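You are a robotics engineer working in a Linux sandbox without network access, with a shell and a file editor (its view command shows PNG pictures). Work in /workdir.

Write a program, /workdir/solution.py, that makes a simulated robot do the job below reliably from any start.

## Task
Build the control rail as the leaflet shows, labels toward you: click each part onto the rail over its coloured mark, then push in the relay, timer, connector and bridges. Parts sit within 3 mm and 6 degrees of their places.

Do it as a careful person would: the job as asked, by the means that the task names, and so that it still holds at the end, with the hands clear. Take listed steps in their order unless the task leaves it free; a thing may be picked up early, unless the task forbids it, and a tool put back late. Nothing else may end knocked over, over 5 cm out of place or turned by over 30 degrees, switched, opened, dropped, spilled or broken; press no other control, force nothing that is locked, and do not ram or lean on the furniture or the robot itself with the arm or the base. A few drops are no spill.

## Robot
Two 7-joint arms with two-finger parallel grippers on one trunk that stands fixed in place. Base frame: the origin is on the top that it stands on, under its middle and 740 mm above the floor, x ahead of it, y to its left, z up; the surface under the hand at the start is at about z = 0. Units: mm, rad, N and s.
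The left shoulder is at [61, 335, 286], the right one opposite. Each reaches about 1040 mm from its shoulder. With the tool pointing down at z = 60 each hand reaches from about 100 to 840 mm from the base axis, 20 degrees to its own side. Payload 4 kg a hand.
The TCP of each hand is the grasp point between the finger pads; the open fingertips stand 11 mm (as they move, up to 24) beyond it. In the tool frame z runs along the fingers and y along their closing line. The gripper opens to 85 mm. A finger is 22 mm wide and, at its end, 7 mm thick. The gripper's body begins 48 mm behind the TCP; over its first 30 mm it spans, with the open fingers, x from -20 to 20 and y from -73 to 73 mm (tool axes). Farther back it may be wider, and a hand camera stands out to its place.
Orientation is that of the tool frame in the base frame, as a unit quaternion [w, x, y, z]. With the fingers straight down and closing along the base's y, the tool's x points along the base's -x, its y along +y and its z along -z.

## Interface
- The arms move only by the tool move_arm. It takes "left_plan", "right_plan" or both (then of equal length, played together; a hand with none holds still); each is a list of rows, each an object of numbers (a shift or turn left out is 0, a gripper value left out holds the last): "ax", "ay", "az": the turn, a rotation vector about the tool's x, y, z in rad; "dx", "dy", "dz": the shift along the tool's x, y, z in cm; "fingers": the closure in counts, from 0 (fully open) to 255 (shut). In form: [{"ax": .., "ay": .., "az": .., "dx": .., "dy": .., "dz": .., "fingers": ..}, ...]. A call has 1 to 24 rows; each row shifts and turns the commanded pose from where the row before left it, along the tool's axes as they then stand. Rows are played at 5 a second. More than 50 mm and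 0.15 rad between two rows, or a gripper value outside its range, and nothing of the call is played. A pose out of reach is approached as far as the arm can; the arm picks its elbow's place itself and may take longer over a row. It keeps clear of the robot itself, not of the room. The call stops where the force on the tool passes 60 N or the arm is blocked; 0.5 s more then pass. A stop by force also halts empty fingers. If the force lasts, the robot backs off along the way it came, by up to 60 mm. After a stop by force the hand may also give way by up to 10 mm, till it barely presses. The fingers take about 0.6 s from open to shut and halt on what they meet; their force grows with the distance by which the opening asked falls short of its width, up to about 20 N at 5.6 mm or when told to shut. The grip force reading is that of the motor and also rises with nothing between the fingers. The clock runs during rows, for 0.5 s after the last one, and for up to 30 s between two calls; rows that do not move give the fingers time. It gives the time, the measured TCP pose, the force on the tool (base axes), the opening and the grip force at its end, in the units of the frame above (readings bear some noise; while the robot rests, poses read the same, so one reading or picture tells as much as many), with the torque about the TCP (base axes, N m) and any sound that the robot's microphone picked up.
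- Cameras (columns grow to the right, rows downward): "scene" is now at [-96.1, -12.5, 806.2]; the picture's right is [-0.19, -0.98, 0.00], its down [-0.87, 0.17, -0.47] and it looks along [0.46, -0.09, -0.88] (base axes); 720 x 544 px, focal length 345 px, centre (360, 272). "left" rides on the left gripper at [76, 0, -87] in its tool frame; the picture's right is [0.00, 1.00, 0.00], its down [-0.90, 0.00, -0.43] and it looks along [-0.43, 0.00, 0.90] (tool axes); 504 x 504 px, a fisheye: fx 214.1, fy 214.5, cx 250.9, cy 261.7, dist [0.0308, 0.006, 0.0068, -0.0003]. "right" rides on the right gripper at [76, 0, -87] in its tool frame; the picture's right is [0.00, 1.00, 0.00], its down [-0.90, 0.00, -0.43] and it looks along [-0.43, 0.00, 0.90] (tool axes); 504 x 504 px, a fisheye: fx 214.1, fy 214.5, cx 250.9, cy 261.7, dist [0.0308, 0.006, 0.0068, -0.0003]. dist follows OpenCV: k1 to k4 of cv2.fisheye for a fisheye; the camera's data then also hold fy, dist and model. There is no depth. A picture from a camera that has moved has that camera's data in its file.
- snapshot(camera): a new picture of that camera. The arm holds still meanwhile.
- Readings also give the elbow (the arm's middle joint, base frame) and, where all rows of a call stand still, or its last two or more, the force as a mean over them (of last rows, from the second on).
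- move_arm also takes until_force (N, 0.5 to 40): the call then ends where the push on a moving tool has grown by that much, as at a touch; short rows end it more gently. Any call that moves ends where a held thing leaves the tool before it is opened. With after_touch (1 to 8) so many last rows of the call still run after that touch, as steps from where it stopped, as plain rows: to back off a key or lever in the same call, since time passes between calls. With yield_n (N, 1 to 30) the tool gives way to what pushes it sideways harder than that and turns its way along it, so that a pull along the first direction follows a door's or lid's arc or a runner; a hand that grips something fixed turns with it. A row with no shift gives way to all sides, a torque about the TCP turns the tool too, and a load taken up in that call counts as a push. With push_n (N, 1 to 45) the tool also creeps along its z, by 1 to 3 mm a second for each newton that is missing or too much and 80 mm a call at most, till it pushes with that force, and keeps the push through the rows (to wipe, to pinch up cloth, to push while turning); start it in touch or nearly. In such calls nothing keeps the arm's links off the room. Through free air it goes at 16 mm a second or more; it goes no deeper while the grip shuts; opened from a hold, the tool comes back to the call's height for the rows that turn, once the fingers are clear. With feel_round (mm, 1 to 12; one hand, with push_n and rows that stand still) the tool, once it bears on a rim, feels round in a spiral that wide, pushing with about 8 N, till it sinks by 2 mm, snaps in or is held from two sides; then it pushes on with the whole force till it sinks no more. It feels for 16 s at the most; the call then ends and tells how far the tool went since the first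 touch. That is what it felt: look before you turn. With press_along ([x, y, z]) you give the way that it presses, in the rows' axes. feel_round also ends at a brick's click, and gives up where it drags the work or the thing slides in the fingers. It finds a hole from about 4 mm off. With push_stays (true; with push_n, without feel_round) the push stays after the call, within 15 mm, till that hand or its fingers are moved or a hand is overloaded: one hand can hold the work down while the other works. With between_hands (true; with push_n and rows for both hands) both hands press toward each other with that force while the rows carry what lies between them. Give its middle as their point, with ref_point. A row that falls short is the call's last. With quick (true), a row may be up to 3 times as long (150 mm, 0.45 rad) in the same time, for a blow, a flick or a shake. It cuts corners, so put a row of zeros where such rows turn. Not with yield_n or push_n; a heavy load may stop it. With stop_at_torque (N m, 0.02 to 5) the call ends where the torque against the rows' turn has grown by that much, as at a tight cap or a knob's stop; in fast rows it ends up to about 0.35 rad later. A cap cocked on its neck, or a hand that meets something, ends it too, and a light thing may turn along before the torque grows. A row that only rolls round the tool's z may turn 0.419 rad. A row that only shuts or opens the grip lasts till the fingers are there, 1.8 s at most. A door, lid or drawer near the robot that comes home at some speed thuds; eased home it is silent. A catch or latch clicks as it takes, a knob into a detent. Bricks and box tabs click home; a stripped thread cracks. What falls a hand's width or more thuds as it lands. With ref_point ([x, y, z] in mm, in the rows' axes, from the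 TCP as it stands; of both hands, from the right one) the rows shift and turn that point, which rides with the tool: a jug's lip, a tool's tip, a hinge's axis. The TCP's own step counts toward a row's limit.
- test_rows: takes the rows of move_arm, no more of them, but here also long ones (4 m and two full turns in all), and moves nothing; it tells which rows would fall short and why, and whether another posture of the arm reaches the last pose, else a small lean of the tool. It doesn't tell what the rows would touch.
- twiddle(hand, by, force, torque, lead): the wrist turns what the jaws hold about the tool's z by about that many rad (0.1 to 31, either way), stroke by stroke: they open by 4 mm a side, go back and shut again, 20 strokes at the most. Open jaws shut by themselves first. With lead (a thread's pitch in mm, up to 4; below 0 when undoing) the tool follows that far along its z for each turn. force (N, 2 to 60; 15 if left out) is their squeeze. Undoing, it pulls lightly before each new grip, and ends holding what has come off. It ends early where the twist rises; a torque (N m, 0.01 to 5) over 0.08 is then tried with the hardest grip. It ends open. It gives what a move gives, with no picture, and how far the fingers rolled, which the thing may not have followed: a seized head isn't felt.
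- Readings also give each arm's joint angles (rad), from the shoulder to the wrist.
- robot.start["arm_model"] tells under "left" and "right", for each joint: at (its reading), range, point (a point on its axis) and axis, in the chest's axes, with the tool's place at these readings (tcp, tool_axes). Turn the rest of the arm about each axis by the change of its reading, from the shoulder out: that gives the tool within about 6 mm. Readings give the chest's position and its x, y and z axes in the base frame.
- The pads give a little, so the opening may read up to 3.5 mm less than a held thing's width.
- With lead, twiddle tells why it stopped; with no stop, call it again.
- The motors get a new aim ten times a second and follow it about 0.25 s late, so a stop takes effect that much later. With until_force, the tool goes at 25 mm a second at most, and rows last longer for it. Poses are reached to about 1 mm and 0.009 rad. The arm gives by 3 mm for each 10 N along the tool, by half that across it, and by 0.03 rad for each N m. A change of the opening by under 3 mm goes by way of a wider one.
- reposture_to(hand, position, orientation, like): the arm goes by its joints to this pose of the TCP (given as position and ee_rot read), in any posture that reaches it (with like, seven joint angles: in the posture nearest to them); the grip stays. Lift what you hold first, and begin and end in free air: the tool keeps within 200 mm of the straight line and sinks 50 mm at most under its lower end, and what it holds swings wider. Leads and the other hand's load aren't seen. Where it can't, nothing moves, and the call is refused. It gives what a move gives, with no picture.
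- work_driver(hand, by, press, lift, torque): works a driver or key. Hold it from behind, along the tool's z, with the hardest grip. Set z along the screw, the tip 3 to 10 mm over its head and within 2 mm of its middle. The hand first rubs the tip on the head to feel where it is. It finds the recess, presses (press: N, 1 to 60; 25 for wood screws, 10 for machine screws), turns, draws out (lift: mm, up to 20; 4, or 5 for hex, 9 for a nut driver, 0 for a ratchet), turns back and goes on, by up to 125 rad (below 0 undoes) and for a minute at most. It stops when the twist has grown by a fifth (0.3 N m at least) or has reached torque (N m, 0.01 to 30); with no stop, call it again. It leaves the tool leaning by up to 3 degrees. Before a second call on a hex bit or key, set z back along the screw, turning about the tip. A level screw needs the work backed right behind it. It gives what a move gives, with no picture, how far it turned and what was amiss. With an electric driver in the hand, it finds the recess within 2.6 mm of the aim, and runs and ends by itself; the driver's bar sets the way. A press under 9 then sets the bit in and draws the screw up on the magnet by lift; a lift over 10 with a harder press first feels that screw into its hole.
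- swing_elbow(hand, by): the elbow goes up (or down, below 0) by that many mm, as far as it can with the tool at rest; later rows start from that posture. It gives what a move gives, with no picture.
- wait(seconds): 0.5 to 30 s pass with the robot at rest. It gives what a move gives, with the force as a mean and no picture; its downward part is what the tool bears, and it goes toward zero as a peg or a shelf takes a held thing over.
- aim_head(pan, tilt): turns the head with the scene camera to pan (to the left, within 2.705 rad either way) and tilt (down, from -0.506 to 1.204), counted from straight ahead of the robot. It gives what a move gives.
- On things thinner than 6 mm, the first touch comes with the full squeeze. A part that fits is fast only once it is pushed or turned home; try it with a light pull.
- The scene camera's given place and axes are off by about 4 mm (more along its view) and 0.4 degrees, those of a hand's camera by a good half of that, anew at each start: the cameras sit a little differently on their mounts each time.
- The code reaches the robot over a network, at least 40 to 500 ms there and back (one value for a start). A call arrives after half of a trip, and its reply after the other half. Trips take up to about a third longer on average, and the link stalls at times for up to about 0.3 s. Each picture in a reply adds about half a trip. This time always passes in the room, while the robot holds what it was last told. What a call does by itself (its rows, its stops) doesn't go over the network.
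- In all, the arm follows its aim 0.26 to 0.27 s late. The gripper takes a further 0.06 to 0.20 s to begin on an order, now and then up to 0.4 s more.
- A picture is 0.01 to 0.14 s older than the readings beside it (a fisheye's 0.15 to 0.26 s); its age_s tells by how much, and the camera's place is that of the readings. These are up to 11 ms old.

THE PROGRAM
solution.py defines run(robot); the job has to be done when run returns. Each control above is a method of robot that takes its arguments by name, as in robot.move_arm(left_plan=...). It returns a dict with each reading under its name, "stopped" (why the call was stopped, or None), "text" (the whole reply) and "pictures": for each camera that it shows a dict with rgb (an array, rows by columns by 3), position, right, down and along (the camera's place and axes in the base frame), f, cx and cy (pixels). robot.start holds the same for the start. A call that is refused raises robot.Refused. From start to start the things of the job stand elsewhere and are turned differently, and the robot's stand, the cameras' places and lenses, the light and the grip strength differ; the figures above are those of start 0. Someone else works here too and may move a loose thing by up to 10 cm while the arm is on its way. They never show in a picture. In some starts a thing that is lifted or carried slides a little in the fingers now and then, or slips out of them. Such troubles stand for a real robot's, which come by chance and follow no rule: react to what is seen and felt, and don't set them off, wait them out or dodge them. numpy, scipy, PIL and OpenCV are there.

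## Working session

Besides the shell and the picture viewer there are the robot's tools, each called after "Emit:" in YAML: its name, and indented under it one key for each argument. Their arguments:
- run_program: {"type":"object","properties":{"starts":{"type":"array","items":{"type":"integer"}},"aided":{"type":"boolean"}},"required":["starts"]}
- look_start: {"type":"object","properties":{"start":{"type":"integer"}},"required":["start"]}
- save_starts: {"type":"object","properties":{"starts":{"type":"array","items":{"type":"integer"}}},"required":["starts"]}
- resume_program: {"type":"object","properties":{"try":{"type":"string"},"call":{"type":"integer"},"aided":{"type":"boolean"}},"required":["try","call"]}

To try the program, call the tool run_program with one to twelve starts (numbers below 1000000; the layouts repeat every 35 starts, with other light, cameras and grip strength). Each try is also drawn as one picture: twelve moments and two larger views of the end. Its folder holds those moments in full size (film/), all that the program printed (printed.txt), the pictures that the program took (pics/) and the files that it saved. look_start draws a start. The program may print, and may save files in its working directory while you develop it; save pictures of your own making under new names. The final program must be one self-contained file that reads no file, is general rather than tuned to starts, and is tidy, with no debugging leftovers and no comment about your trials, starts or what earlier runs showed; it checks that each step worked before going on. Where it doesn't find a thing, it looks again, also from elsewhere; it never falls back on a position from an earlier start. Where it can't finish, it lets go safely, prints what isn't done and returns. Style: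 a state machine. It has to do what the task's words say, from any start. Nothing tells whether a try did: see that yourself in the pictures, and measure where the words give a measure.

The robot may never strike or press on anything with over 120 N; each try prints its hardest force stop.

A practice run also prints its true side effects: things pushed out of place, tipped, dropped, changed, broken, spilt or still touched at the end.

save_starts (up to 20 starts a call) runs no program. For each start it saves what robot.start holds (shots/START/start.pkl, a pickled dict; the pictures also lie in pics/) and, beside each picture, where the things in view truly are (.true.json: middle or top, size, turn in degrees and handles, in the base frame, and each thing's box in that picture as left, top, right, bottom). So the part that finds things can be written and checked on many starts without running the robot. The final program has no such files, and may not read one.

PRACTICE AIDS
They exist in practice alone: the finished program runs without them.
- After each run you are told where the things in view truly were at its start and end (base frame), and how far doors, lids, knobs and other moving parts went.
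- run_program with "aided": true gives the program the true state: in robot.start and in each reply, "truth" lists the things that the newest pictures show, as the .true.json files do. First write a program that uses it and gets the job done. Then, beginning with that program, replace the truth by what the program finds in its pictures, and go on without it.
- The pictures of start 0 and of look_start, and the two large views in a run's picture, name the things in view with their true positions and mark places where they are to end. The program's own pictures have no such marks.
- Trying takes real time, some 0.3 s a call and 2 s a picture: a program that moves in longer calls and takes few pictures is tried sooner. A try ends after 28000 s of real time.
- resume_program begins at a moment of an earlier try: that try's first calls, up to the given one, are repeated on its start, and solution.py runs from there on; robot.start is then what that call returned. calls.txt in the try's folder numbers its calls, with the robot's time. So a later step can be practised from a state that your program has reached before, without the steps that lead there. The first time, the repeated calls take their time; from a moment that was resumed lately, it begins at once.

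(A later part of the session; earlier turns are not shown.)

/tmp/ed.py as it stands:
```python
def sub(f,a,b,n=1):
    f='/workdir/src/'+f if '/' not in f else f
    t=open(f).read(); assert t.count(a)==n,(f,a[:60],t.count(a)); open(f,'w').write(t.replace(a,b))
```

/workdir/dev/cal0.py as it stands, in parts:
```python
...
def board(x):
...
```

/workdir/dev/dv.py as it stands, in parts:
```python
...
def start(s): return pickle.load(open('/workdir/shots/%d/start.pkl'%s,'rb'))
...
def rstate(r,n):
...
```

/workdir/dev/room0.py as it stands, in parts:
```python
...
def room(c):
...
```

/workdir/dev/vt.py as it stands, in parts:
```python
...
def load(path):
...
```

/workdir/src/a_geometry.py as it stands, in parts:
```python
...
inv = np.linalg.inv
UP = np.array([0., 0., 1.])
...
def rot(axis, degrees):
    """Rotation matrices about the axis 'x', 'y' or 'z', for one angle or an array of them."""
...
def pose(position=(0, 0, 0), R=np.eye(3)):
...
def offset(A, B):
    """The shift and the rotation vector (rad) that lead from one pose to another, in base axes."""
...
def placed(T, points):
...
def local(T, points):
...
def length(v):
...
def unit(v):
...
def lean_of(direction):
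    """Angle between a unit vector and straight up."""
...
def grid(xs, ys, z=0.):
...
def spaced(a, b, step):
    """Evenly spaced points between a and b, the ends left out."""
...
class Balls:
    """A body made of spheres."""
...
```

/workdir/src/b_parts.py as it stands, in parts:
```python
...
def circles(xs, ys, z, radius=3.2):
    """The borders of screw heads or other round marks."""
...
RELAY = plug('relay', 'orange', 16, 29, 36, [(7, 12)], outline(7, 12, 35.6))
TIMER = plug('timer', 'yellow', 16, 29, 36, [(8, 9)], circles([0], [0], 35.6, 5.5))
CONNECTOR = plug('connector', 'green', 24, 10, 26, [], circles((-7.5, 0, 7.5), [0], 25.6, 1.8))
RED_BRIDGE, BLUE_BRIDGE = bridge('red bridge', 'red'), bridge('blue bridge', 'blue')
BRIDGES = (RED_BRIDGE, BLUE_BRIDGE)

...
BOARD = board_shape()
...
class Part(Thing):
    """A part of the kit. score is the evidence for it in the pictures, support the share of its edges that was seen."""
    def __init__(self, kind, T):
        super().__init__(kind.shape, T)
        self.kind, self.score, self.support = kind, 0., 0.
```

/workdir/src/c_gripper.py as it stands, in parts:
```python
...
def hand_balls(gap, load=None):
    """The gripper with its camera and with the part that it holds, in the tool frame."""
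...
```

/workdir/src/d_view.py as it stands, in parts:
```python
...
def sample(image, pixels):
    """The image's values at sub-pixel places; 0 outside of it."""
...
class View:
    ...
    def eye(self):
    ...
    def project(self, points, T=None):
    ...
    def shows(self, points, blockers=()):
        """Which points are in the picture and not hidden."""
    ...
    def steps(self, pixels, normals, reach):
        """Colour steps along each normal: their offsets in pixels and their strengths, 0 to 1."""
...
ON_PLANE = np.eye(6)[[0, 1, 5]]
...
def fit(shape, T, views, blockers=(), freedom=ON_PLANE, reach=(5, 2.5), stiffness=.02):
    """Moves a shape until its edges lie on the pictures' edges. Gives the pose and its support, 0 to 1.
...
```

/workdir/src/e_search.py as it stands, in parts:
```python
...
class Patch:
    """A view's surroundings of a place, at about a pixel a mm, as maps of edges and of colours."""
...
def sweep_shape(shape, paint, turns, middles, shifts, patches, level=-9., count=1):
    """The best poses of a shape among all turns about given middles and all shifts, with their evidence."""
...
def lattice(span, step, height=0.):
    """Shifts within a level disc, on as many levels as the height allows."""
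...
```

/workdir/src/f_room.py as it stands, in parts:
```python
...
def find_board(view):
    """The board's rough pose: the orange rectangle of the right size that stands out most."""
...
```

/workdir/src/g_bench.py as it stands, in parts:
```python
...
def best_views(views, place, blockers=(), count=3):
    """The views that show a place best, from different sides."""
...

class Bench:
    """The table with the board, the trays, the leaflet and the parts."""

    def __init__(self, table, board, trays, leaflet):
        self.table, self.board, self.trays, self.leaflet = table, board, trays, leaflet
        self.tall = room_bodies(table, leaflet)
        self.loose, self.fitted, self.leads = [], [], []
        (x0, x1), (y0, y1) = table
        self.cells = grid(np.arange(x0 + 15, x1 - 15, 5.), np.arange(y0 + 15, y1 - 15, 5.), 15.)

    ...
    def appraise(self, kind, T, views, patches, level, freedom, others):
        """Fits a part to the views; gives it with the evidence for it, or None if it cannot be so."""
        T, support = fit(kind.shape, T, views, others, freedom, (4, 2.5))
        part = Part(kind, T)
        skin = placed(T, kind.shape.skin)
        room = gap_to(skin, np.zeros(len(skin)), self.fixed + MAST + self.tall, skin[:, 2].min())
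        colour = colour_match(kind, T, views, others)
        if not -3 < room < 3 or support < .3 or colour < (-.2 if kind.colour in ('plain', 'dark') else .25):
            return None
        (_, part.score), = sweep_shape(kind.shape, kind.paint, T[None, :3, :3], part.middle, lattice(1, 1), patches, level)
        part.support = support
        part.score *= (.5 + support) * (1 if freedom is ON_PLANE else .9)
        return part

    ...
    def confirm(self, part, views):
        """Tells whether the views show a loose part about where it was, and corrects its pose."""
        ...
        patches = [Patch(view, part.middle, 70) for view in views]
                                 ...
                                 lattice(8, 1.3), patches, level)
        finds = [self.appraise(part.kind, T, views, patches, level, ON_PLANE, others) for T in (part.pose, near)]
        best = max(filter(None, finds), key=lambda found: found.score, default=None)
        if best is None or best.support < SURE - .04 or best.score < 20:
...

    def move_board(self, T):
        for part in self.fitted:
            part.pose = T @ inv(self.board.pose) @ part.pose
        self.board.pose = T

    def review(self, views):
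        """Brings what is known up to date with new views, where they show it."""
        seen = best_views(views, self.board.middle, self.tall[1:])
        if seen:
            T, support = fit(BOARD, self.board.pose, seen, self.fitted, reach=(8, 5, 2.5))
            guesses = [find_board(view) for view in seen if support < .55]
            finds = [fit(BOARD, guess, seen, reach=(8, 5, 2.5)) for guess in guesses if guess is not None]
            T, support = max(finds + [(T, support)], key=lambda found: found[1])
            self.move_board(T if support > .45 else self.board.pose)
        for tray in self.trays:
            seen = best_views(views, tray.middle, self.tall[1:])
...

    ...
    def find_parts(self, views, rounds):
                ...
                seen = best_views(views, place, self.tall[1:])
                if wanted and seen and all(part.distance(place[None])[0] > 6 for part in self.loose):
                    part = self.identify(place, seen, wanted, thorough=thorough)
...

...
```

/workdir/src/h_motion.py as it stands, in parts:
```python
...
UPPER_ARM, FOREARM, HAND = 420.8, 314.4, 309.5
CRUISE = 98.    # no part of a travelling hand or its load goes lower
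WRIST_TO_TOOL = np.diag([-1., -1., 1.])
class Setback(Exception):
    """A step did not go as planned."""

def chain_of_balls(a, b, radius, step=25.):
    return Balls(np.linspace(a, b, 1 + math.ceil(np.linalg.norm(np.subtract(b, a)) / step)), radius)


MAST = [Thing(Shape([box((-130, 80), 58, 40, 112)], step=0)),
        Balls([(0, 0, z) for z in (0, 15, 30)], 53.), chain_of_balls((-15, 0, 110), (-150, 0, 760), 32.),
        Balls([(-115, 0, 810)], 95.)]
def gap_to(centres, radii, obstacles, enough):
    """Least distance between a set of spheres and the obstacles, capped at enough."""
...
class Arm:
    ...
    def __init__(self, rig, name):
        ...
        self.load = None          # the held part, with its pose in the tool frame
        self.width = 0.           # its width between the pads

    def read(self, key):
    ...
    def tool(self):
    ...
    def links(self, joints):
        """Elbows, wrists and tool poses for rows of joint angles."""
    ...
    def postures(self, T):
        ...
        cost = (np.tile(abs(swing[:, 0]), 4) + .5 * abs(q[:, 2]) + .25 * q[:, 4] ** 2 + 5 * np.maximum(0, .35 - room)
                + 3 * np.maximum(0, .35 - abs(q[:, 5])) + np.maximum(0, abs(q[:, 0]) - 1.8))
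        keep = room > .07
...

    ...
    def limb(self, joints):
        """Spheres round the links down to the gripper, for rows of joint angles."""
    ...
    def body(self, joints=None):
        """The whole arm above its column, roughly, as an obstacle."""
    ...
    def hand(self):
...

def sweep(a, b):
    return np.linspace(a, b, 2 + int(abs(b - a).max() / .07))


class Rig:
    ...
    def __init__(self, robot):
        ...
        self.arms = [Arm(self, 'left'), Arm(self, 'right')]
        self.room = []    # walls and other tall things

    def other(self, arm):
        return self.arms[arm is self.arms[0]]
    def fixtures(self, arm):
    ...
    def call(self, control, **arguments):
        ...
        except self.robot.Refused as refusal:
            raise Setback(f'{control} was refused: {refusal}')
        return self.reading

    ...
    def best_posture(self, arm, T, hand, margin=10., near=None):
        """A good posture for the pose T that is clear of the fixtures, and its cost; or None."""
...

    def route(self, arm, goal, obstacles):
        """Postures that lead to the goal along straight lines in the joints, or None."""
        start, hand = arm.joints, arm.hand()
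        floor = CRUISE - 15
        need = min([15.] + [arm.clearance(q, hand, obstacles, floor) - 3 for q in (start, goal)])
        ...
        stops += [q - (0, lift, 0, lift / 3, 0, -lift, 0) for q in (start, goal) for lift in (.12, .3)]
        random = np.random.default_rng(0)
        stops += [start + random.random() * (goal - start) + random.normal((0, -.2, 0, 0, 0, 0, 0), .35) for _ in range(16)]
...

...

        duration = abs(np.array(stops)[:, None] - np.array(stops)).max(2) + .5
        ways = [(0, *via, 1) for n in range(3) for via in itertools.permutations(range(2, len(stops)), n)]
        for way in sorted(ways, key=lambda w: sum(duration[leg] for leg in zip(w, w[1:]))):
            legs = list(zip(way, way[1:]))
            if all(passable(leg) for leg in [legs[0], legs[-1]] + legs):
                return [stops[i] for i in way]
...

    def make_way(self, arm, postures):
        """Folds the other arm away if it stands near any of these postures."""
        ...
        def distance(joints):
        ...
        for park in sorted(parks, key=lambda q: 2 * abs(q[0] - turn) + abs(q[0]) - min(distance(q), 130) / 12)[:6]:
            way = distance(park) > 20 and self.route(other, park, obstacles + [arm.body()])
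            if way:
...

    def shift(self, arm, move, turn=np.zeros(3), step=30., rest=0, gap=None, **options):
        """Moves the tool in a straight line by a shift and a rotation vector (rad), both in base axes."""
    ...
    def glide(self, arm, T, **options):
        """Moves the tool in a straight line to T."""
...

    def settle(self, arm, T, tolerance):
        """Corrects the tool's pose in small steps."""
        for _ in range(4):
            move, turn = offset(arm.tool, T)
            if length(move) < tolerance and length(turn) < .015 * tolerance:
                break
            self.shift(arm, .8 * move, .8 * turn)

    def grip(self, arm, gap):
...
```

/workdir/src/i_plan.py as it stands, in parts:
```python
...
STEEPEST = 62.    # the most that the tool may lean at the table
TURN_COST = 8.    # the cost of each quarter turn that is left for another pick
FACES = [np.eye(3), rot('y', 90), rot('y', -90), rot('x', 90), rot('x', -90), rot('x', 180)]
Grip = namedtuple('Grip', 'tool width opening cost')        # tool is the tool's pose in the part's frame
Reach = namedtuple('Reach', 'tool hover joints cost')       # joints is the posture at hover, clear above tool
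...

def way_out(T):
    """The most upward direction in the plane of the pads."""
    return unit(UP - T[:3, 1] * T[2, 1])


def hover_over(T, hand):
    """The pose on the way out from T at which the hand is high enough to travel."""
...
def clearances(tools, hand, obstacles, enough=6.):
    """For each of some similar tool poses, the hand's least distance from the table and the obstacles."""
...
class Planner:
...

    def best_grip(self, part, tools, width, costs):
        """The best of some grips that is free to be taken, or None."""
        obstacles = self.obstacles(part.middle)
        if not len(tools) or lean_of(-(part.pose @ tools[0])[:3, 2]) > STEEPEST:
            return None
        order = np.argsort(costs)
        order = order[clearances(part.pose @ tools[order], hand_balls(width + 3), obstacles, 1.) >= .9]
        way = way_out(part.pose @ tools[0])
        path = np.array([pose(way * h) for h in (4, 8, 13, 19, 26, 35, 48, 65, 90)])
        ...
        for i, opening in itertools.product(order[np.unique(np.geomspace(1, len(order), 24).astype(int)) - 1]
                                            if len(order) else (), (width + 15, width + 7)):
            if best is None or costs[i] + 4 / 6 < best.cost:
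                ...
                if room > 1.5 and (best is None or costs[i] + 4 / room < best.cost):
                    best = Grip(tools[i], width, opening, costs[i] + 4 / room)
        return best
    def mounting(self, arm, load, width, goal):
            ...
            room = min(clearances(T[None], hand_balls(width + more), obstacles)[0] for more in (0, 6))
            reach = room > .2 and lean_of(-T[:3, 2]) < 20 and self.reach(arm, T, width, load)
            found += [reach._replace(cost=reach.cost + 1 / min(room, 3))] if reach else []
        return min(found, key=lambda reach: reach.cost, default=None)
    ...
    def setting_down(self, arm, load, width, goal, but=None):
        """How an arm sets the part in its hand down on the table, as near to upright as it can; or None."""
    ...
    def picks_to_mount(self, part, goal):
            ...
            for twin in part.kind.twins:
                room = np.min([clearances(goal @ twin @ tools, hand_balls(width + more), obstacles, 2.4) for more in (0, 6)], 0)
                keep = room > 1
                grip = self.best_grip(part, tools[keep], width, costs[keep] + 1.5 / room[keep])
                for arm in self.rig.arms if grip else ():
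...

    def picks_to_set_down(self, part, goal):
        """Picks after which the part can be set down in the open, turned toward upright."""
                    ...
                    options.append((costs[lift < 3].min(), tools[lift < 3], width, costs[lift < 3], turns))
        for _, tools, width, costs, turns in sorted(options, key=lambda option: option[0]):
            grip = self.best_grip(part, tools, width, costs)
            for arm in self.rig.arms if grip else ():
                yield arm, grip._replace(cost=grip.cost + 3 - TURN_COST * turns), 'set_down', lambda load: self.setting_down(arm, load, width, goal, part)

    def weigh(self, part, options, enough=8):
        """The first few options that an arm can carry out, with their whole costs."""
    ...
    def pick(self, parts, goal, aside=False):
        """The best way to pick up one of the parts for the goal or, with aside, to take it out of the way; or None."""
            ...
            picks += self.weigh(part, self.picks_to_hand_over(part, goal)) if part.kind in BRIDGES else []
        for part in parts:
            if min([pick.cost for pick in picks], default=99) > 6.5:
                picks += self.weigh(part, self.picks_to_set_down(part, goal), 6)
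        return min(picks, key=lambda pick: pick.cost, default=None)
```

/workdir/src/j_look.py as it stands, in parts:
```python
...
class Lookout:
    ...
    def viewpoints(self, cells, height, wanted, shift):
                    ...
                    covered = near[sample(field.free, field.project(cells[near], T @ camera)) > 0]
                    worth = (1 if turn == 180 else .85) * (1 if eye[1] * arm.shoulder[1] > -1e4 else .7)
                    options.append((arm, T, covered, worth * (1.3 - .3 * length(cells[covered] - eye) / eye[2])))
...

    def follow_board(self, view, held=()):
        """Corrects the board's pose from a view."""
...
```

```bash
cd /workdir; dev/L 011 776 792 150; echo; dev/L 011 836 850; ls runs/011*/s07* runs/011*/s08*; sed -n '785,790p;841,847p' runs/011*/calls.txt | cut -c1-330
```

```text
 776 1353s r 1x[0.0 0.0 0.0] [171.4 102. 113.6] F [-0.2 -0.5 -0.4] g 85.2 0.0 
 view 131 right
grasp timer cpu 102
 PICK [161. 112. 14.] up 90 right set_down tip [-0. -3. 15.] w 16 31 lean 45 cost 5.9 seen 0.73 193
 778 1356s r 2x[-38.1 -0.7 37.9] f162 {'uf': 8} [170.4 101.9 58.6] F [0.9 0. 0.3] g 30.6 0.1 
 779 1357s r 1x[0.2 0.1 -1.2] [171.2 100.6 60. ] F [0.2 0.2 0.3] g 30.6 0.1 
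 780 1360s r 10x[-19.7 0.4 20.6] {'uf': 6} [170.8 101.4 31.4] F [-0.4 0.2 -0.4] g 30.6 0.0 
 781 1361s r 1x[-2.2 0.1 1.9] [170.6 101.1 28.1] F [ 1.4 -0.5 1.1] g 30.6 0.2 
 782 1363s r 1x[0.0 0.0 0.0] f255 [170.7 101.2 28.2] F [ 0.1 -0.5 0.6] g 16.1 19.8 
 view 132 right
 784 1365s r 3x[14.1 -0.0 -14.2] [171.1 101.7 49.1] F [-0.3 -0.3 -0.7] g 16.1 19.8 
 785 1367s r 5x[52.2 -0.5 -52.5] [171.6 102.1 123.8] F [-0.2 0.4 -0.8] g 16.1 19.9 
set_down timer cpu 102
 786 1371s repo r [361.4 257.7 311.2] F [-0.7 0.6 0.1] g 16.1 20.0 
 REFUSED reposture_to right [275. 194. 419.] it found no way there; nothing moved
SETBACK reposture_to was refused: it found no way there; nothing moved
recover timer cpu 102
set_down timer cpu 102
 REFUSED reposture_to right [149. 130. 224.] it found no way there; nothing moved
SETBACK reposture_to was refused: it found no way there; nothing moved
recover timer cpu 103
set_down timer cpu 103
 789 1378s repo r [316.8 62.1 224.8] F [-0.3 0. -0.3] g 16.1 19.5 
 790 1381s repo r [169.3 118.8 128.7] F [0.2 0.7 0.6] g 16.1 19.5 
 791 1382s r 1x[0.0 0.0 0.0] [169.3 118.9 128.9] F [ 0. -0.8 -0.8] g 16.1 19.8 
 view 133 right
set_down timer cpu 104

 836 1470s r 10x[-19.6 0.0 19.8] {'uf': 6} [168.7 102.6 34.1] F [-1.1 -0.2 0.7] g 30.6 0.1 
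 837 1471s r 1x[-2.3 0.3 2.0] [169. 102.7 30.9] F [0.4 1.1 0.1] g 30.6 0.1 
 838 1473s r 1x[0.0 0.0 0.0] f255 [169.1 103.2 31.4] F [-0.1 1.3 1.3] g 16.1 19.8 
 view 141 right
 840 1475s r 3x[14.3 -0.0 -14.0] [168.7 101.9 51.2] F [-0.7 -0.5 -0.4] g 16.1 19.9 
 841 1477s r 5x[54.6 0.2 -52.8] [166.5 100.6 126.4] F [ 0.5 -0.8 -0.1] g 16.1 19.8 
set_down timer cpu 115
 REFUSED reposture_to right [497. 137. 196.] it found no way there; nothing moved
SETBACK reposture_to was refused: it found no way there; nothing moved
recover timer cpu 116
set_down timer cpu 116
 843 1482s repo r [366.3 266. 313.3] F [0.3 0.2 0.6] g 16.1 20.0 
 REFUSED reposture_to right [260. 221. 432.] it found no way there; nothing moved
SETBACK reposture_to was refused: it found no way there; nothing moved
recover timer cpu 116
set_down timer cpu 116
 REFUSED reposture_to right [623. -13. 919.] it found no way there; nothing moved
SETBACK reposture_to was refused: it found no way there; nothing moved
recover timer cpu 117
set_down timer cpu 117
 846 1486s repo l [ 49.2 690. 290.4] F [1. 0.2 0. ] g 84.7 0.1 
 847 1492s repo r [367.9 202.1 258.1] F [0.9 0.7 0.4] g 16.1 20.0 
 848 1494s repo r [147.3 188.1 128.5] F [ 0.2 0.2 -0.3] g 16.1 19.8 
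 849 1496s r 1x[0.0 0.0 0.0] [146.2 188.2 128.6] F [-0.1 -0.3 -0.5] g 16.1 19.7 
 view 142 right
set_down timer cpu 118
runs/011_start0/s0700.pkl
runs/011_start0/s0703.pkl
runs/011_start0/s0715.pkl
runs/011_start0/s0728.pkl
runs/011_start0/s0731.pkl
runs/011_start0/s0734.pkl
runs/011_start0/s0745.pkl
runs/011_start0/s0758.pkl
runs/011_start0/s0771.pkl
runs/011_start0/s0785.pkl
runs/011_start0/s0787.pkl
runs/011_start0/s0788.pkl
runs/011_start0/s0792.pkl
runs/011_start0/s0803.pkl
runs/011_start0/s0815.pkl
runs/011_start0/s0828.pkl
runs/011_start0/s0841.pkl
runs/011_start0/s0842.pkl
runs/011_start0/s0844.pkl
runs/011_start0/s0845.pkl
runs/011_start0/s0850.pkl
runs/011_start0/s0863.pkl
runs/011_start0/s0877.pkl
runs/011_start0/s0895.pkl
runs/011_start0/s0898.pkl
785 1366.6 s move_arm
786 1371.2 s reposture_to
787 1378.1 s reposture_to
788 1381.2 s reposture_to
789 1382.3 s move_arm
790 1382.5 s snapshot
841 1485.5 s reposture_to
842 1491.6 s reposture_to
843 1494.0 s reposture_to
844 1495.8 s move_arm
845 1496.1 s snapshot
846 1498.3 s reposture_to
847 1499.7 s reposture_to
```

```bash
cd /workdir; cat > /tmp/q4.py <<'E'
exec(open('/workdir/dev/dv.py').read())
for n in (785,787,788,841,842,844,845):
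    j=rstate('011',n); rig=j.rig; arm=j.arm
    r=j.planner.setting_down(arm,arm.load,arm.width,j.goal)
    if n in (787,842,844): pass
    way=rig.route(arm,r.joints,rig.fixtures(arm)+[rig.other(arm).body()])
    print(n,'goal',r.hover[:3,3].round(),'other',rig.other(arm).tool[:3,3].round())
    for a,b in zip(way or [],(way or [])[1:]):
        P=sweep(a,b); h=arm.hand(); limbs,radii,tools=arm.limb(P)
        hands=(h.centres@tools[:,:3,:3].transpose(0,2,1)+tools[:,None,:3,3])
        def g(o): return round(min(gap_to(limbs.reshape(-1,3),np.tile(radii,len(P)),o,200),gap_to(hands.reshape(-1,3),np.tile(h.radii,len(P)),o,200)))
        selfd=min(gap_to(hh,h.radii,[Balls(l[:13],radii[:13])],200) for hh,l in zip(hands,limbs))
        print('   ',a,'->',b,tools[-1,:3,3].round(),'mast',g(MAST),'ocol',g([rig.other(arm).column]),'oarm',g([rig.other(arm).body()]),'self %.0f'%selfd,'zmin %.0f'%tools[:,2,3].min())
print(arm.limits)
E
python /tmp/q4.py
```

```text
785 goal [172. 111. 129.] other [ 49. 690. 291.]
    [ 0.94  0.63  0.19  2.06  1.92 -0.98 -0.56] -> [ 1.15  0.13 -0.17  1.63  0.39  0.7  -0.79] [275. 194. 419.] mast 85 ocol 152 oarm 155 self 139 zmin 125
    [ 1.15  0.13 -0.17  1.63  0.39  0.7  -0.79] -> [ 0.87  0.88 -0.09  1.44 -0.57  1.4  -0.68] [172. 111. 129.] mast 95 ocol 164 oarm 155 self 108 zmin 129
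787 goal [172. 111. 129.] other [ 49. 690. 291.]
    [ 0.99  0.38 -0.06  1.84  1.16 -0.12 -0.67] -> [ 0.99  0.45  0.    1.55  0.    1.14 -0.67] [317.  62. 224.] mast 200 ocol 199 oarm 191 self 128 zmin 222
    [ 0.99  0.45  0.    1.55  0.    1.14 -0.67] -> [ 0.87  0.88 -0.09  1.44 -0.57  1.4  -0.68] [172. 111. 129.] mast 95 ocol 164 oarm 200 self 108 zmin 129
788 goal [172. 111. 129.] other [ 49. 690. 291.]
    [ 0.99  0.38 -0.06  1.84  1.16 -0.12 -0.67] -> [ 0.99  0.45  0.    1.55  0.    1.14 -0.67] [317.  62. 224.] mast 200 ocol 199 oarm 191 self 128 zmin 222
    [ 0.99  0.45  0.    1.55  0.    1.14 -0.67] -> [ 0.87  0.88 -0.09  1.44 -0.57  1.4  -0.68] [172. 111. 129.] mast 95 ocol 164 oarm 200 self 108 zmin 129
841 goal [175. 111. 129.] other [ 49. 690. 290.]
    [ 0.94  0.62  0.19  2.11  1.86 -0.96 -0.47] -> [ 1.15  0.12 -0.17  1.65  0.36  0.72 -0.74] [268. 184. 407.] mast 80 ocol 155 oarm 156 self 140 zmin 127
    [ 1.15  0.12 -0.17  1.65  0.36  0.72 -0.74] -> [ 0.86  0.88 -0.09  1.43 -0.56  1.4  -0.68] [175. 111. 129.] mast 97 ocol 167 oarm 156 self 108 zmin 129
842 goal [175. 111. 129.] other [ 49. 690. 290.]
    [ 0.94  0.62  0.19  2.11  1.86 -0.96 -0.47] -> [ 1.15  0.12 -0.17  1.65  0.36  0.72 -0.74] [268. 184. 407.] mast 80 ocol 155 oarm 156 self 140 zmin 127
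    [ 1.15  0.12 -0.17  1.65  0.36  0.72 -0.74] -> [ 0.86  0.88 -0.09  1.43 -0.56  1.4  -0.68] [175. 111. 129.] mast 97 ocol 167 oarm 156 self 108 zmin 129
844 goal [175. 111. 129.] other [ 49. 690. 290.]
    [ 1.04  0.4  -0.02  1.81  1.11 -0.09 -0.64] -> [ 1.04  0.45  0.    1.55  0.    1.14 -0.64] [299.  74. 224.] mast 197 ocol 198 oarm 190 self 128 zmin 222
    [ 1.04  0.45  0.    1.55  0.    1.14 -0.64] -> [ 0.86  0.88 -0.09  1.43 -0.56  1.4  -0.68] [175. 111. 129.] mast 97 ocol 167 oarm 200 self 108 zmin 129
845 goal [175. 111. 129.] other [ 49. 690. 290.]
    [ 1.04  0.4  -0.02  1.81  1.11 -0.09 -0.64] -> [ 1.04  0.45  0.    1.55  0.    1.14 -0.64] [299.  74. 224.] mast 197 ocol 198 oarm 190 self 128 zmin 222
    [ 1.04  0.45  0.    1.55  0.    1.14 -0.64] -> [ 0.86  0.88 -0.09  1.43 -0.56  1.4  -0.68] [175. 111. 129.] mast 97 ocol 167 oarm 200 self 108 zmin 129
[[-3.05  3.05]
 [-2.2   2.2 ]
 [-3.05  3.05]
 [ 0.03  2.53]
 [-3.05  3.05]
 [-2.04  2.04]
 [-3.05  3.05]]
```

```bash
cd /workdir; cat > /tmp/e1.py <<'E'
exec(open('/tmp/ed.py').read())
# parts
sub('b_parts.py',"[(8, 9)], circles([0], [0], 35.6, 5.5))","[(6, 9)], circles([0], [0], 36.2, 5))")
sub('b_parts.py',"BRIDGES = (RED_BRIDGE, BLUE_BRIDGE)","BLOCKS, BRIDGES = (RELAY, TIMER, CONNECTOR), (RED_BRIDGE, BLUE_BRIDGE)")
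sub('b_parts.py',"""        self.kind, self.score, self.support = kind, 0., 0.
""","""        self.kind, self.score, self.support = kind, 0., 0.
        self.step = None    # the leaflet's step in which it was fitted
""")
# bench
sub('g_bench.py','''class Bench:
''','''def right_way_up(kind, T, views):
    """The pose of a block that stands on one of its ends, going by the marks on its top where near views show them."""
    over = pose(kind.shape.middle, rot('x', 180)) @ pose(-kind.shape.middle)
    upright = T if T[2, 2] > 0 else T @ over
    x, y, z = kind.shape.size
    face = placed(upright, grid(spaced(2.5 - x / 2, x / 2 - 2.5, 1), spaced(2.5 - y / 2, y / 2 - 2.5, 1), z))
    mottles = []
    for view in views:
        sight = view.eye - face.mean((0, 1))
        if length(sight) ** 3 < 290 ** 2 * sight[2] and view.shows(face.reshape(-1, 3)).all():
            colours = sample(view.rgb, view.project(face)).astype(float)
            detail = colours - cv2.GaussianBlur(colours, (0, 0), 3, borderType=cv2.BORDER_REFLECT)
            mottles.append(length(detail.std((0, 1))) / length(colours.mean((0, 1))))
    return T if not mottles else upright if max(mottles) > .04 else upright @ over


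class Bench:
''')
sub('g_bench.py','''        part = Part(kind, T)
        skin = placed(T, kind.shape.skin)
''','''        if kind in BLOCKS and abs(T[2, 2]) > .9:
            T = right_way_up(kind, T, views)
        part = Part(kind, T)
        skin = placed(T, kind.shape.skin)
''')
sub('g_bench.py','''        finds = [self.appraise(part.kind, T, views, patches, level, ON_PLANE, others) for T in (part.pose, near)]
''','''        guesses = [part.pose, near] + [near @ pose(R=rot('z', 180))] * (not part.kind.two_way)
        finds = [self.appraise(part.kind, T, views, patches, level, ON_PLANE, others) for T in guesses]
''')
sub('g_bench.py','''    def review(self, views):
        """Brings what is known up to date with new views, where they show it."""
        seen = best_views(views, self.board.middle, self.tall[1:])
        if seen:
            T, support = fit(BOARD, self.board.pose, seen, self.fitted, reach=(8, 5, 2.5))
            guesses = [find_board(view) for view in seen if support < .55]
            finds = [fit(BOARD, guess, seen, reach=(8, 5, 2.5)) for guess in guesses if guess is not None]
            T, support = max(finds + [(T, support)], key=lambda found: found[1])
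            self.move_board(T if support > .45 else self.board.pose)
''','''    def follow_board(self, views, held=()):
        """Tells whether the views show the board, and corrects its pose."""
        reach = (8, 5, 2.5, 2)
        T, support = fit(BOARD, self.board.pose, views, [*self.fitted, *self.loose, *held], reach=reach)
        guesses = [find_board(view) for view in views if support < .5]
        finds = [fit(BOARD, guess, views, held, reach=reach) for guess in guesses if guess is not None]
        T, support = max(finds + [(T, support)], key=lambda found: found[1])
        if support > .45:
            for part in self.fitted:
                part.pose = T @ inv(self.board.pose) @ part.pose
            self.board.pose = T
        return support > .45

    def review(self, views):
        """Brings what is known up to date with new views, where they show it."""
        seen = best_views(views, self.board.middle, self.tall[1:])
        if seen:
            self.follow_board(seen)
''')
sub('g_bench.py','''    def move_board(self, T):
        for part in self.fitted:
            part.pose = T @ inv(self.board.pose) @ part.pose
        self.board.pose = T

''','')
sub('g_bench.py',"if wanted and seen and all(","if seen and all(")
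# motion
sub('h_motion.py',"CRUISE = 98.    # no part of a travelling hand or its load goes lower","CRUISE = 103.    # the height at which the lowest point of a hand or its load travels\nSTIFFNESS = np.array([6.7, 6.7, 2.3])    # of an upright tool, in N for each mm")
sub('h_motion.py',"floor = CRUISE - 15","floor = CRUISE - 15    # a route keeps 15 mm over this level")
sub('h_motion.py',"floor = CRUISE - 15    # a route keeps 15 mm over this level","floor = CRUISE - 15")
sub('h_motion.py','''        self.width = 0.           # its width between the pads
''','''        self.seen = None          # the same part as the hand's camera first showed it
        self.width = 0.           # its width between the pads
''')
sub('h_motion.py',"+ 3 * np.maximum(0, .35 - abs(q[:, 5])) + np.maximum(0, abs(q[:, 0]) - 1.8))","+ 3 * np.maximum(0, .35 - abs(q[:, 5])) + .8 * (q[:, 5] < 0) + np.maximum(0, abs(q[:, 0]) - 1.8))")
sub('h_motion.py','''        self.room = []    # walls and other tall things
''','''        self.room = []    # walls and other tall things
        self.snaps = 0    # how often a part was heard to click home
''')
sub('h_motion.py','''            raise Setback(f'{control} was refused: {refusal}')
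''','''            raise Refusal(f'{control} was refused: {refusal}')
        self.snaps += any(line.startswith('heard') and ('snap' in line or 'click' in line)
                          for line in self.reading['text'].splitlines())
''')
sub('h_motion.py','''def chain_of_balls(''','''class Refusal(Setback):
    """The robot would not carry out a call."""


def chain_of_balls(''')
sub('h_motion.py','''    def route(self, arm, goal, obstacles):
        """Postures that lead to the goal along straight lines in the joints, or None."""''','''    def route(self, arm, goal, obstacles, shunned=()):
        """Postures that lead to the goal along straight lines in the joints, but not first to a shunned one; or None."""''')
sub('h_motion.py',"random = np.random.default_rng(0)","random = np.random.default_rng(len(shunned))")
sub('h_motion.py','''        ways = [(0, *via, 1) for n in range(3) for via in itertools.permutations(range(2, len(stops)), n)]
''','''        ways = [(0, *via, 1) for n in range(3) for via in itertools.permutations(range(2, len(stops)), n)]
        barred = {i for i, stop in enumerate(stops) for q in shunned if abs(stop - q).max() < .2}
        ways = [way for way in ways if way[1] not in barred]
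''')
t=open('src/h_motion.py').read()
a=t.index('            way = distance(park) > 20 and self.route'); b=t.index('    def shift(self')
t=t[:a]+'''            if distance(park) > 20 and self.go(other, park, obstacles + [arm.body()]):
                return

    def swing(self, arm, a, b, T=None):
        """Moves an arm from one posture to another, in pieces that are straight enough for the robot."""
        path = arm.links(sweep(a, b))[2][:, :3, 3]
        stray = length(path - np.linspace(path[0], path[-1], len(path))).max()
        sag = min(path[0, 2], path[-1, 2]) - path[:, 2].min()
        pieces = 1 + int(math.sqrt(max(stray / 130, sag / 25)))
        for i, q in enumerate(np.linspace(a, b, pieces + 1)[1:], 1):
            target = T if T is not None and i == pieces else arm.links(q)[2][0]
            reply = self.call('reposture_to', hand=arm.name, position=target[:3, 3].tolist(), like=q.tolist(),
                              orientation=np.roll(Rotation.from_matrix(target[:3, :3]).as_quat(), 1).tolist())
            if reply['stopped']:
                raise Setback(f'the {arm.name} arm was stopped: {reply["stopped"]}')

    def go(self, arm, goal, obstacles, T=None):
        """Takes an arm to a posture, by another route where the robot refuses one. Tells whether it got there."""
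        shunned = []
        while len(shunned) < 5:
            way = self.route(arm, goal, obstacles, shunned)
            if not way:
                break
            try:
                for a, b in zip(way, way[1:]):
                    self.swing(arm, a, b, T if b is way[-1] else None)
                return True
            except Refusal:
                shunned.append(b)
        return False

    def travel(self, arm, T, joints=None, beside=False):
        """Takes the tool to T through free air. With beside, the other arm stays where it is."""
        if joints is None:
            found = self.best_posture(arm, T, arm.hand())
            if not found:
                raise Setback(f'the {arm.name} arm cannot reach {T[:3, 3].round()}')
            joints = found[0]
        fixtures = self.fixtures(arm)
        if not beside:
            way = self.route(arm, joints, fixtures) or [arm.joints, joints]
            self.make_way(arm, [q for a, b in zip(way, way[1:]) for q in sweep(a, b)[::2]] + [joints])
        if not self.go(arm, joints, fixtures + [self.other(arm).body()], T):
            raise Setback(f'the {arm.name} arm finds no way to {T[:3, 3].round()}')

'''+t[b:]
open('src/h_motion.py','w').write(t)
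sub('h_motion.py','''    def settle(self, arm, T, tolerance):
        """Corrects the tool's pose in small steps."""
        for _ in range(4):
            move, turn = offset(arm.tool, T)
            if length(move) < tolerance and length(turn) < .015 * tolerance:
                break
            self.shift(arm, .8 * move, .8 * turn)
''','''    def creep(self, arm, T, stride, **options):
        """Glides to T in several calls, each of which makes up for the error of the one before."""
        back = (arm.tool - T)[:3, 3]
        for share in np.linspace(1, 0, 1 + math.ceil(length(back) / stride))[1:]:
            self.glide(arm, pose(back * share) @ T, **options)

    def settle(self, arm, T, tolerance):
        """Corrects the tool's pose in small steps."""
        for gain in (.75, .55, .45):
            move, turn = offset(arm.tool, T)
            if length(move) < tolerance and length(turn) < .015 * tolerance:
                break
            self.shift(arm, gain * move, gain * turn)

    def withdraw(self, arm):
        """Takes a hand up to where it can travel."""
        for step, most in ((7, 22), (20, 150), (20, 150)):
            hand, way = arm.hand(), way_out(arm.tool)
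            lack = CRUISE - (placed(arm.tool, hand.centres)[:, 2] - hand.radii).min()
            if lack > 4:
                reply = self.shift(arm, way * min(lack / way[2], most), step=step, rest=most > 22)
                if reply['stopped']:
                    raise Setback(f'the {arm.name} hand was stopped on its way up: {reply["stopped"]}')
''')
sub('i_plan.py','''def way_out(T):
    """The most upward direction in the plane of the pads."""
    return unit(UP - T[:3, 1] * T[2, 1])


''','')
sub('h_motion.py','''def sweep(a, b):''','''def way_out(T):
    """The most upward direction in the plane of the pads."""
    return unit(UP - T[:3, 1] * T[2, 1])


def sweep(a, b):''')
# planner
sub('i_plan.py','''    def best_grip(self, part, tools, width, costs):
        """The best of some grips that is free to be taken, or None."""
        obstacles = self.obstacles(part.middle)
        if not len(tools) or lean_of(-(part.pose @ tools[0])[:3, 2]) > STEEPEST:
            return None
        order = np.argsort(costs)
        order = order[clearances(part.pose @ tools[order], hand_balls(width + 3), obstacles, 1.) >= .9]
''','''    def best_grip(self, part, tools, width, costs, skew=0):
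        """The best of some grips that is free to be taken, or None. A skew turns the hand about the vertical."""
        obstacles = self.obstacles(part.middle)
        if not len(tools) or lean_of(-(part.pose @ tools[0])[:3, 2]) > STEEPEST:
            return None
        span = width
        if skew:
            tools = inv(part.pose) @ pose(part.middle, rot('z', skew)) @ pose(-part.middle) @ part.pose @ tools
            span = 2 * abs(local(tools[0], part.shape.corners)[:, 1]).max()
        order = np.argsort(costs)
        order = order[clearances(part.pose @ tools[order], hand_balls(span + 3), obstacles, 1.) >= .9]
''')
sub('i_plan.py','''                                            if len(order) else (), (width + 15, width + 7)):''','''                                            if len(order) else (), (span + 15, span + 7)):''')
sub('i_plan.py',"best = Grip(tools[i], width, opening, costs[i] + 4 / room)","best = Grip(tools[i], width, span, min(opening, 85), costs[i] + 4 / room)")
sub('i_plan.py',"Grip = namedtuple('Grip', 'tool width opening cost')        # tool is the tool's pose in the part's frame","Grip = namedtuple('Grip', 'tool width span opening cost')   # tool is in the part's frame; span is the width, if askew")
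sub('i_plan.py',"""            reach = room > .2 and lean_of(-T[:3, 2]) < 20 and self.reach(arm, T, width, load)
            found += [reach._replace(cost=reach.cost + 1 / min(room, 3))] if reach else []""","""            reach = room > -.3 and lean_of(-T[:3, 2]) < 20 and self.reach(arm, T, width, load)
            found += [reach._replace(cost=reach.cost + 1 / np.clip(room, .3, 3))] if reach else []""")
sub('i_plan.py',"""obstacles, 2.4) for more in (0, 6)], 0)
                keep = room > 1
                grip = self.best_grip(part, tools[keep], width, costs[keep] + 1.5 / room[keep])""","""obstacles, 3.) for more in (0, 6)], 0)
                keep = room > 1
                grip = self.best_grip(part, tools[keep], width, costs[keep] + 3 / room[keep] - .5)""")
sub('i_plan.py','''    def picks_to_set_down(self, part, goal):''','''    def picks_to_set_down(self, part, goal, skews=(0,)):''')
sub('i_plan.py','''        for _, tools, width, costs, turns in sorted(options, key=lambda option: option[0]):
            grip = self.best_grip(part, tools, width, costs)
            for arm in self.rig.arms if grip else ():
                yield arm, grip._replace(cost=grip.cost + 3 - TURN_COST * turns), 'set_down', lambda load: self.setting_down(arm, load, width, goal, part)
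''','''        for (_, tools, width, costs, turns), skew in itertools.product(sorted(options, key=lambda o: o[0]), skews):
            grip = self.best_grip(part, tools, width, costs + 3 - TURN_COST * turns + abs(skew) / 15, skew)
            for arm in self.rig.arms if grip else ():
                yield arm, grip, 'set_down', lambda load: self.setting_down(arm, load, width, goal, part)
''')
sub('i_plan.py','''        for part in parts:
            if min([pick.cost for pick in picks], default=99) > 6.5:
                picks += self.weigh(part, self.picks_to_set_down(part, goal), 6)
''','''        for part in parts:
            if min([pick.cost for pick in picks], default=99) > 6.5:
                picks += self.weigh(part, self.picks_to_set_down(part, goal), 6)
        for part in parts:
            if min([pick.cost for pick in picks], default=99) > 13:
                picks += self.weigh(part, self.picks_to_set_down(part, goal, (12, -12, 24, -24)), 4)
''')
# lookout
sub('j_look.py',"worth = (1 if turn == 180 else .85) * (1 if eye[1] * arm.shoulder[1] > -1e4 else .7)","worth = (1 if turn == 180 else .85) * (1 if eye[1] * arm.shoulder[1] > -1e4 else .7)")
t=open('src/j_look.py').read()
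t=t[:t.index('    def follow_board(')]+'''    def find_load(self, arm, view):
        """The held part in the tool frame as a view shows it, which is only across the line of sight."""
        part, (x, y, z) = arm.held, arm.tool[:3, :3].T
        across = unit(np.cross(y, part.middle - view.eye))
        freedom = np.array([[*across, 0, 0, 0], [*y, 0, 0, 0], [0, 0, 0, *y]])
        turns = Rotation.from_rotvec(np.outer(np.radians(np.arange(-36, 37, 3)), y)).as_matrix() @ part.pose[:3, :3]
        (slid, _), = sweep_shape(part.shape, part.kind.paint, turns, part.middle, lattice(12, 1.)[:, :2] @ (x, z),
                                 [Patch(view, part.middle, 70)])
        finds = [fit(part.shape, T, [view], (), freedom, (3, 2), .3) for T in (part.pose, slid)]
        T, support = finds[finds[1][1] > finds[0][1] + .08]
        seen = Part(part.kind, inv(arm.tool) @ T)
        seen.support = support
        return seen
'''
open('src/j_look.py','w').write(t)
E
python /tmp/e1.py; grep -n "heard" runs/011*/log.txt | head -2; python - <<'E'
import pickle
s=pickle.load(open('/workdir/shots/0/start.pkl','rb')); print(s.keys()); print(repr(s.get('text'))[:300])
E
```

```text
108:   99 229s move r 3x[0.3 0.2 2.0]  [310.   11.6  65.5] F [-0.5  1.   3.6] g 56.1 19.7 heard: snap
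152:   135 288s move r 3x[-0.7 -0.7 2.0]  [309.8 -25.   88.8] F [4.  0.4 2.9] g 36.0 19.7 heard: snap
dict_keys(['stopped', 'text', 'time', 'left_position', 'left_ee_rot', 'left_force', 'left_torque', 'left_finger_gap', 'left_grip_force', 'left_joint angles', 'left_elbow', 'right_position', 'right_ee_rot', 'right_force', 'right_torque', 'right_finger_gap', 'right_grip_force', 'right_joint angles', 'right_elbow', 'chest position', 'chest axes', 'head pan, tilt', 'pictures', 'arm_model'])
'time: 0.0\nleft_position: [448.9, 100.3, 296.0]\nleft_ee_rot: [0.0, 0.0, 1.0, 0.0]\nleft_force: [-0.5, 0.9, -0.1]\nleft_torque: [-0.01, -0.03, -0.04]\nleft_finger_gap: 85.0\nleft_grip_force: 0.1\nleft_joint angles: [0.234, 0.393, -0.442, 1.443, 0.169, 1.342, 2.456]\nleft_elbow: [213.7, 298.0, 672.5
```

```bash
cd /workdir; grep -n "def " src/h_motion.py src/j_look.py | cut -c1-130; grep -n "right_way_up\|follow_board" src/*.py | cut -c1-120; wc -l src/k_job.py
```

```text
src/h_motion.py:19:def chain_of_balls(a, b, radius, step=25.):
src/h_motion.py:28:def gap_to(centres, radii, obstacles, enough):
src/h_motion.py:39:def zyz(M):
src/h_motion.py:47:    def __init__(self, rig, name):
src/h_motion.py:59:    def read(self, key):
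src/h_motion.py:63:    def tool(self):
src/h_motion.py:67:    def joints(self):
src/h_motion.py:71:    def gap(self):
src/h_motion.py:75:    def holds(self):
src/h_motion.py:79:    def held(self):
src/h_motion.py:83:    def links(self, joints):
src/h_motion.py:95:    def postures(self, T):
src/h_motion.py:121:    def follow(self, joints, T):
src/h_motion.py:127:    def limb(self, joints):
src/h_motion.py:134:    def body(self, joints=None):
src/h_motion.py:140:    def hand(self):
src/h_motion.py:143:    def clearance(self, joints, hand, obstacles, floor=None, enough=40.):
src/h_motion.py:156:def way_out(T):
src/h_motion.py:161:def sweep(a, b):
src/h_motion.py:168:    def __init__(self, robot):
src/h_motion.py:174:    def other(self, arm):
src/h_motion.py:177:    def fixtures(self, arm):
src/h_motion.py:180:    def call(self, control, **arguments):
src/h_motion.py:189:    def look(self, arm):
src/h_motion.py:196:    def best_posture(self, arm, T, hand, margin=10., near=None):
src/h_motion.py:209:    def route(self, arm, goal, obstacles, shunned=()):
src/h_motion.py:224:        def passable(leg):
src/h_motion.py:240:    def make_way(self, arm, postures):
src/h_motion.py:244:        def distance(joints):
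src/h_motion.py:260:    def swing(self, arm, a, b, T=None):
src/h_motion.py:273:    def go(self, arm, goal, obstacles, T=None):
src/h_motion.py:288:    def travel(self, arm, T, joints=None, beside=False):
src/h_motion.py:302:    def shift(self, arm, move, turn=np.zeros(3), step=30., rest=0, gap=None, **options):
src/h_motion.py:320:    def glide(self, arm, T, **options):
src/h_motion.py:326:    def creep(self, arm, T, stride, **options):
src/h_motion.py:332:    def settle(self, arm, T, tolerance):
src/h_motion.py:340:    def withdraw(self, arm):
src/h_motion.py:350:    def grip(self, arm, gap):
src/h_motion.py:353:    def rest(self, arm):
src/j_look.py:8:    def __init__(self, rig, bench):
src/j_look.py:12:    def look(self, arm):
src/j_look.py:15:    def visit(self, arm, T):
src/j_look.py:26:    def calibrate(self, arm, twist):
src/j_look.py:47:    def viewpoints(self, cells, height, wanted, shift):
src/j_look.py:76:    def scan(self, place, radius, height, wanted=2, shift=0.):
src/j_look.py:90:    def find_load(self, arm, view):
src/g_bench.py:55:def right_way_up(kind, T, views):
src/g_bench.py:144:            T = right_way_up(kind, T, views)
src/g_bench.py:200:    def follow_board(self, views, held=()):
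src/g_bench.py:217:            self.follow_board(seen)
src/k_job.py:250:        self.lookout.follow_board(view, [arm.held])
src/k_job.py:305:        self.lookout.follow_board(view)
338 src/k_job.py
```

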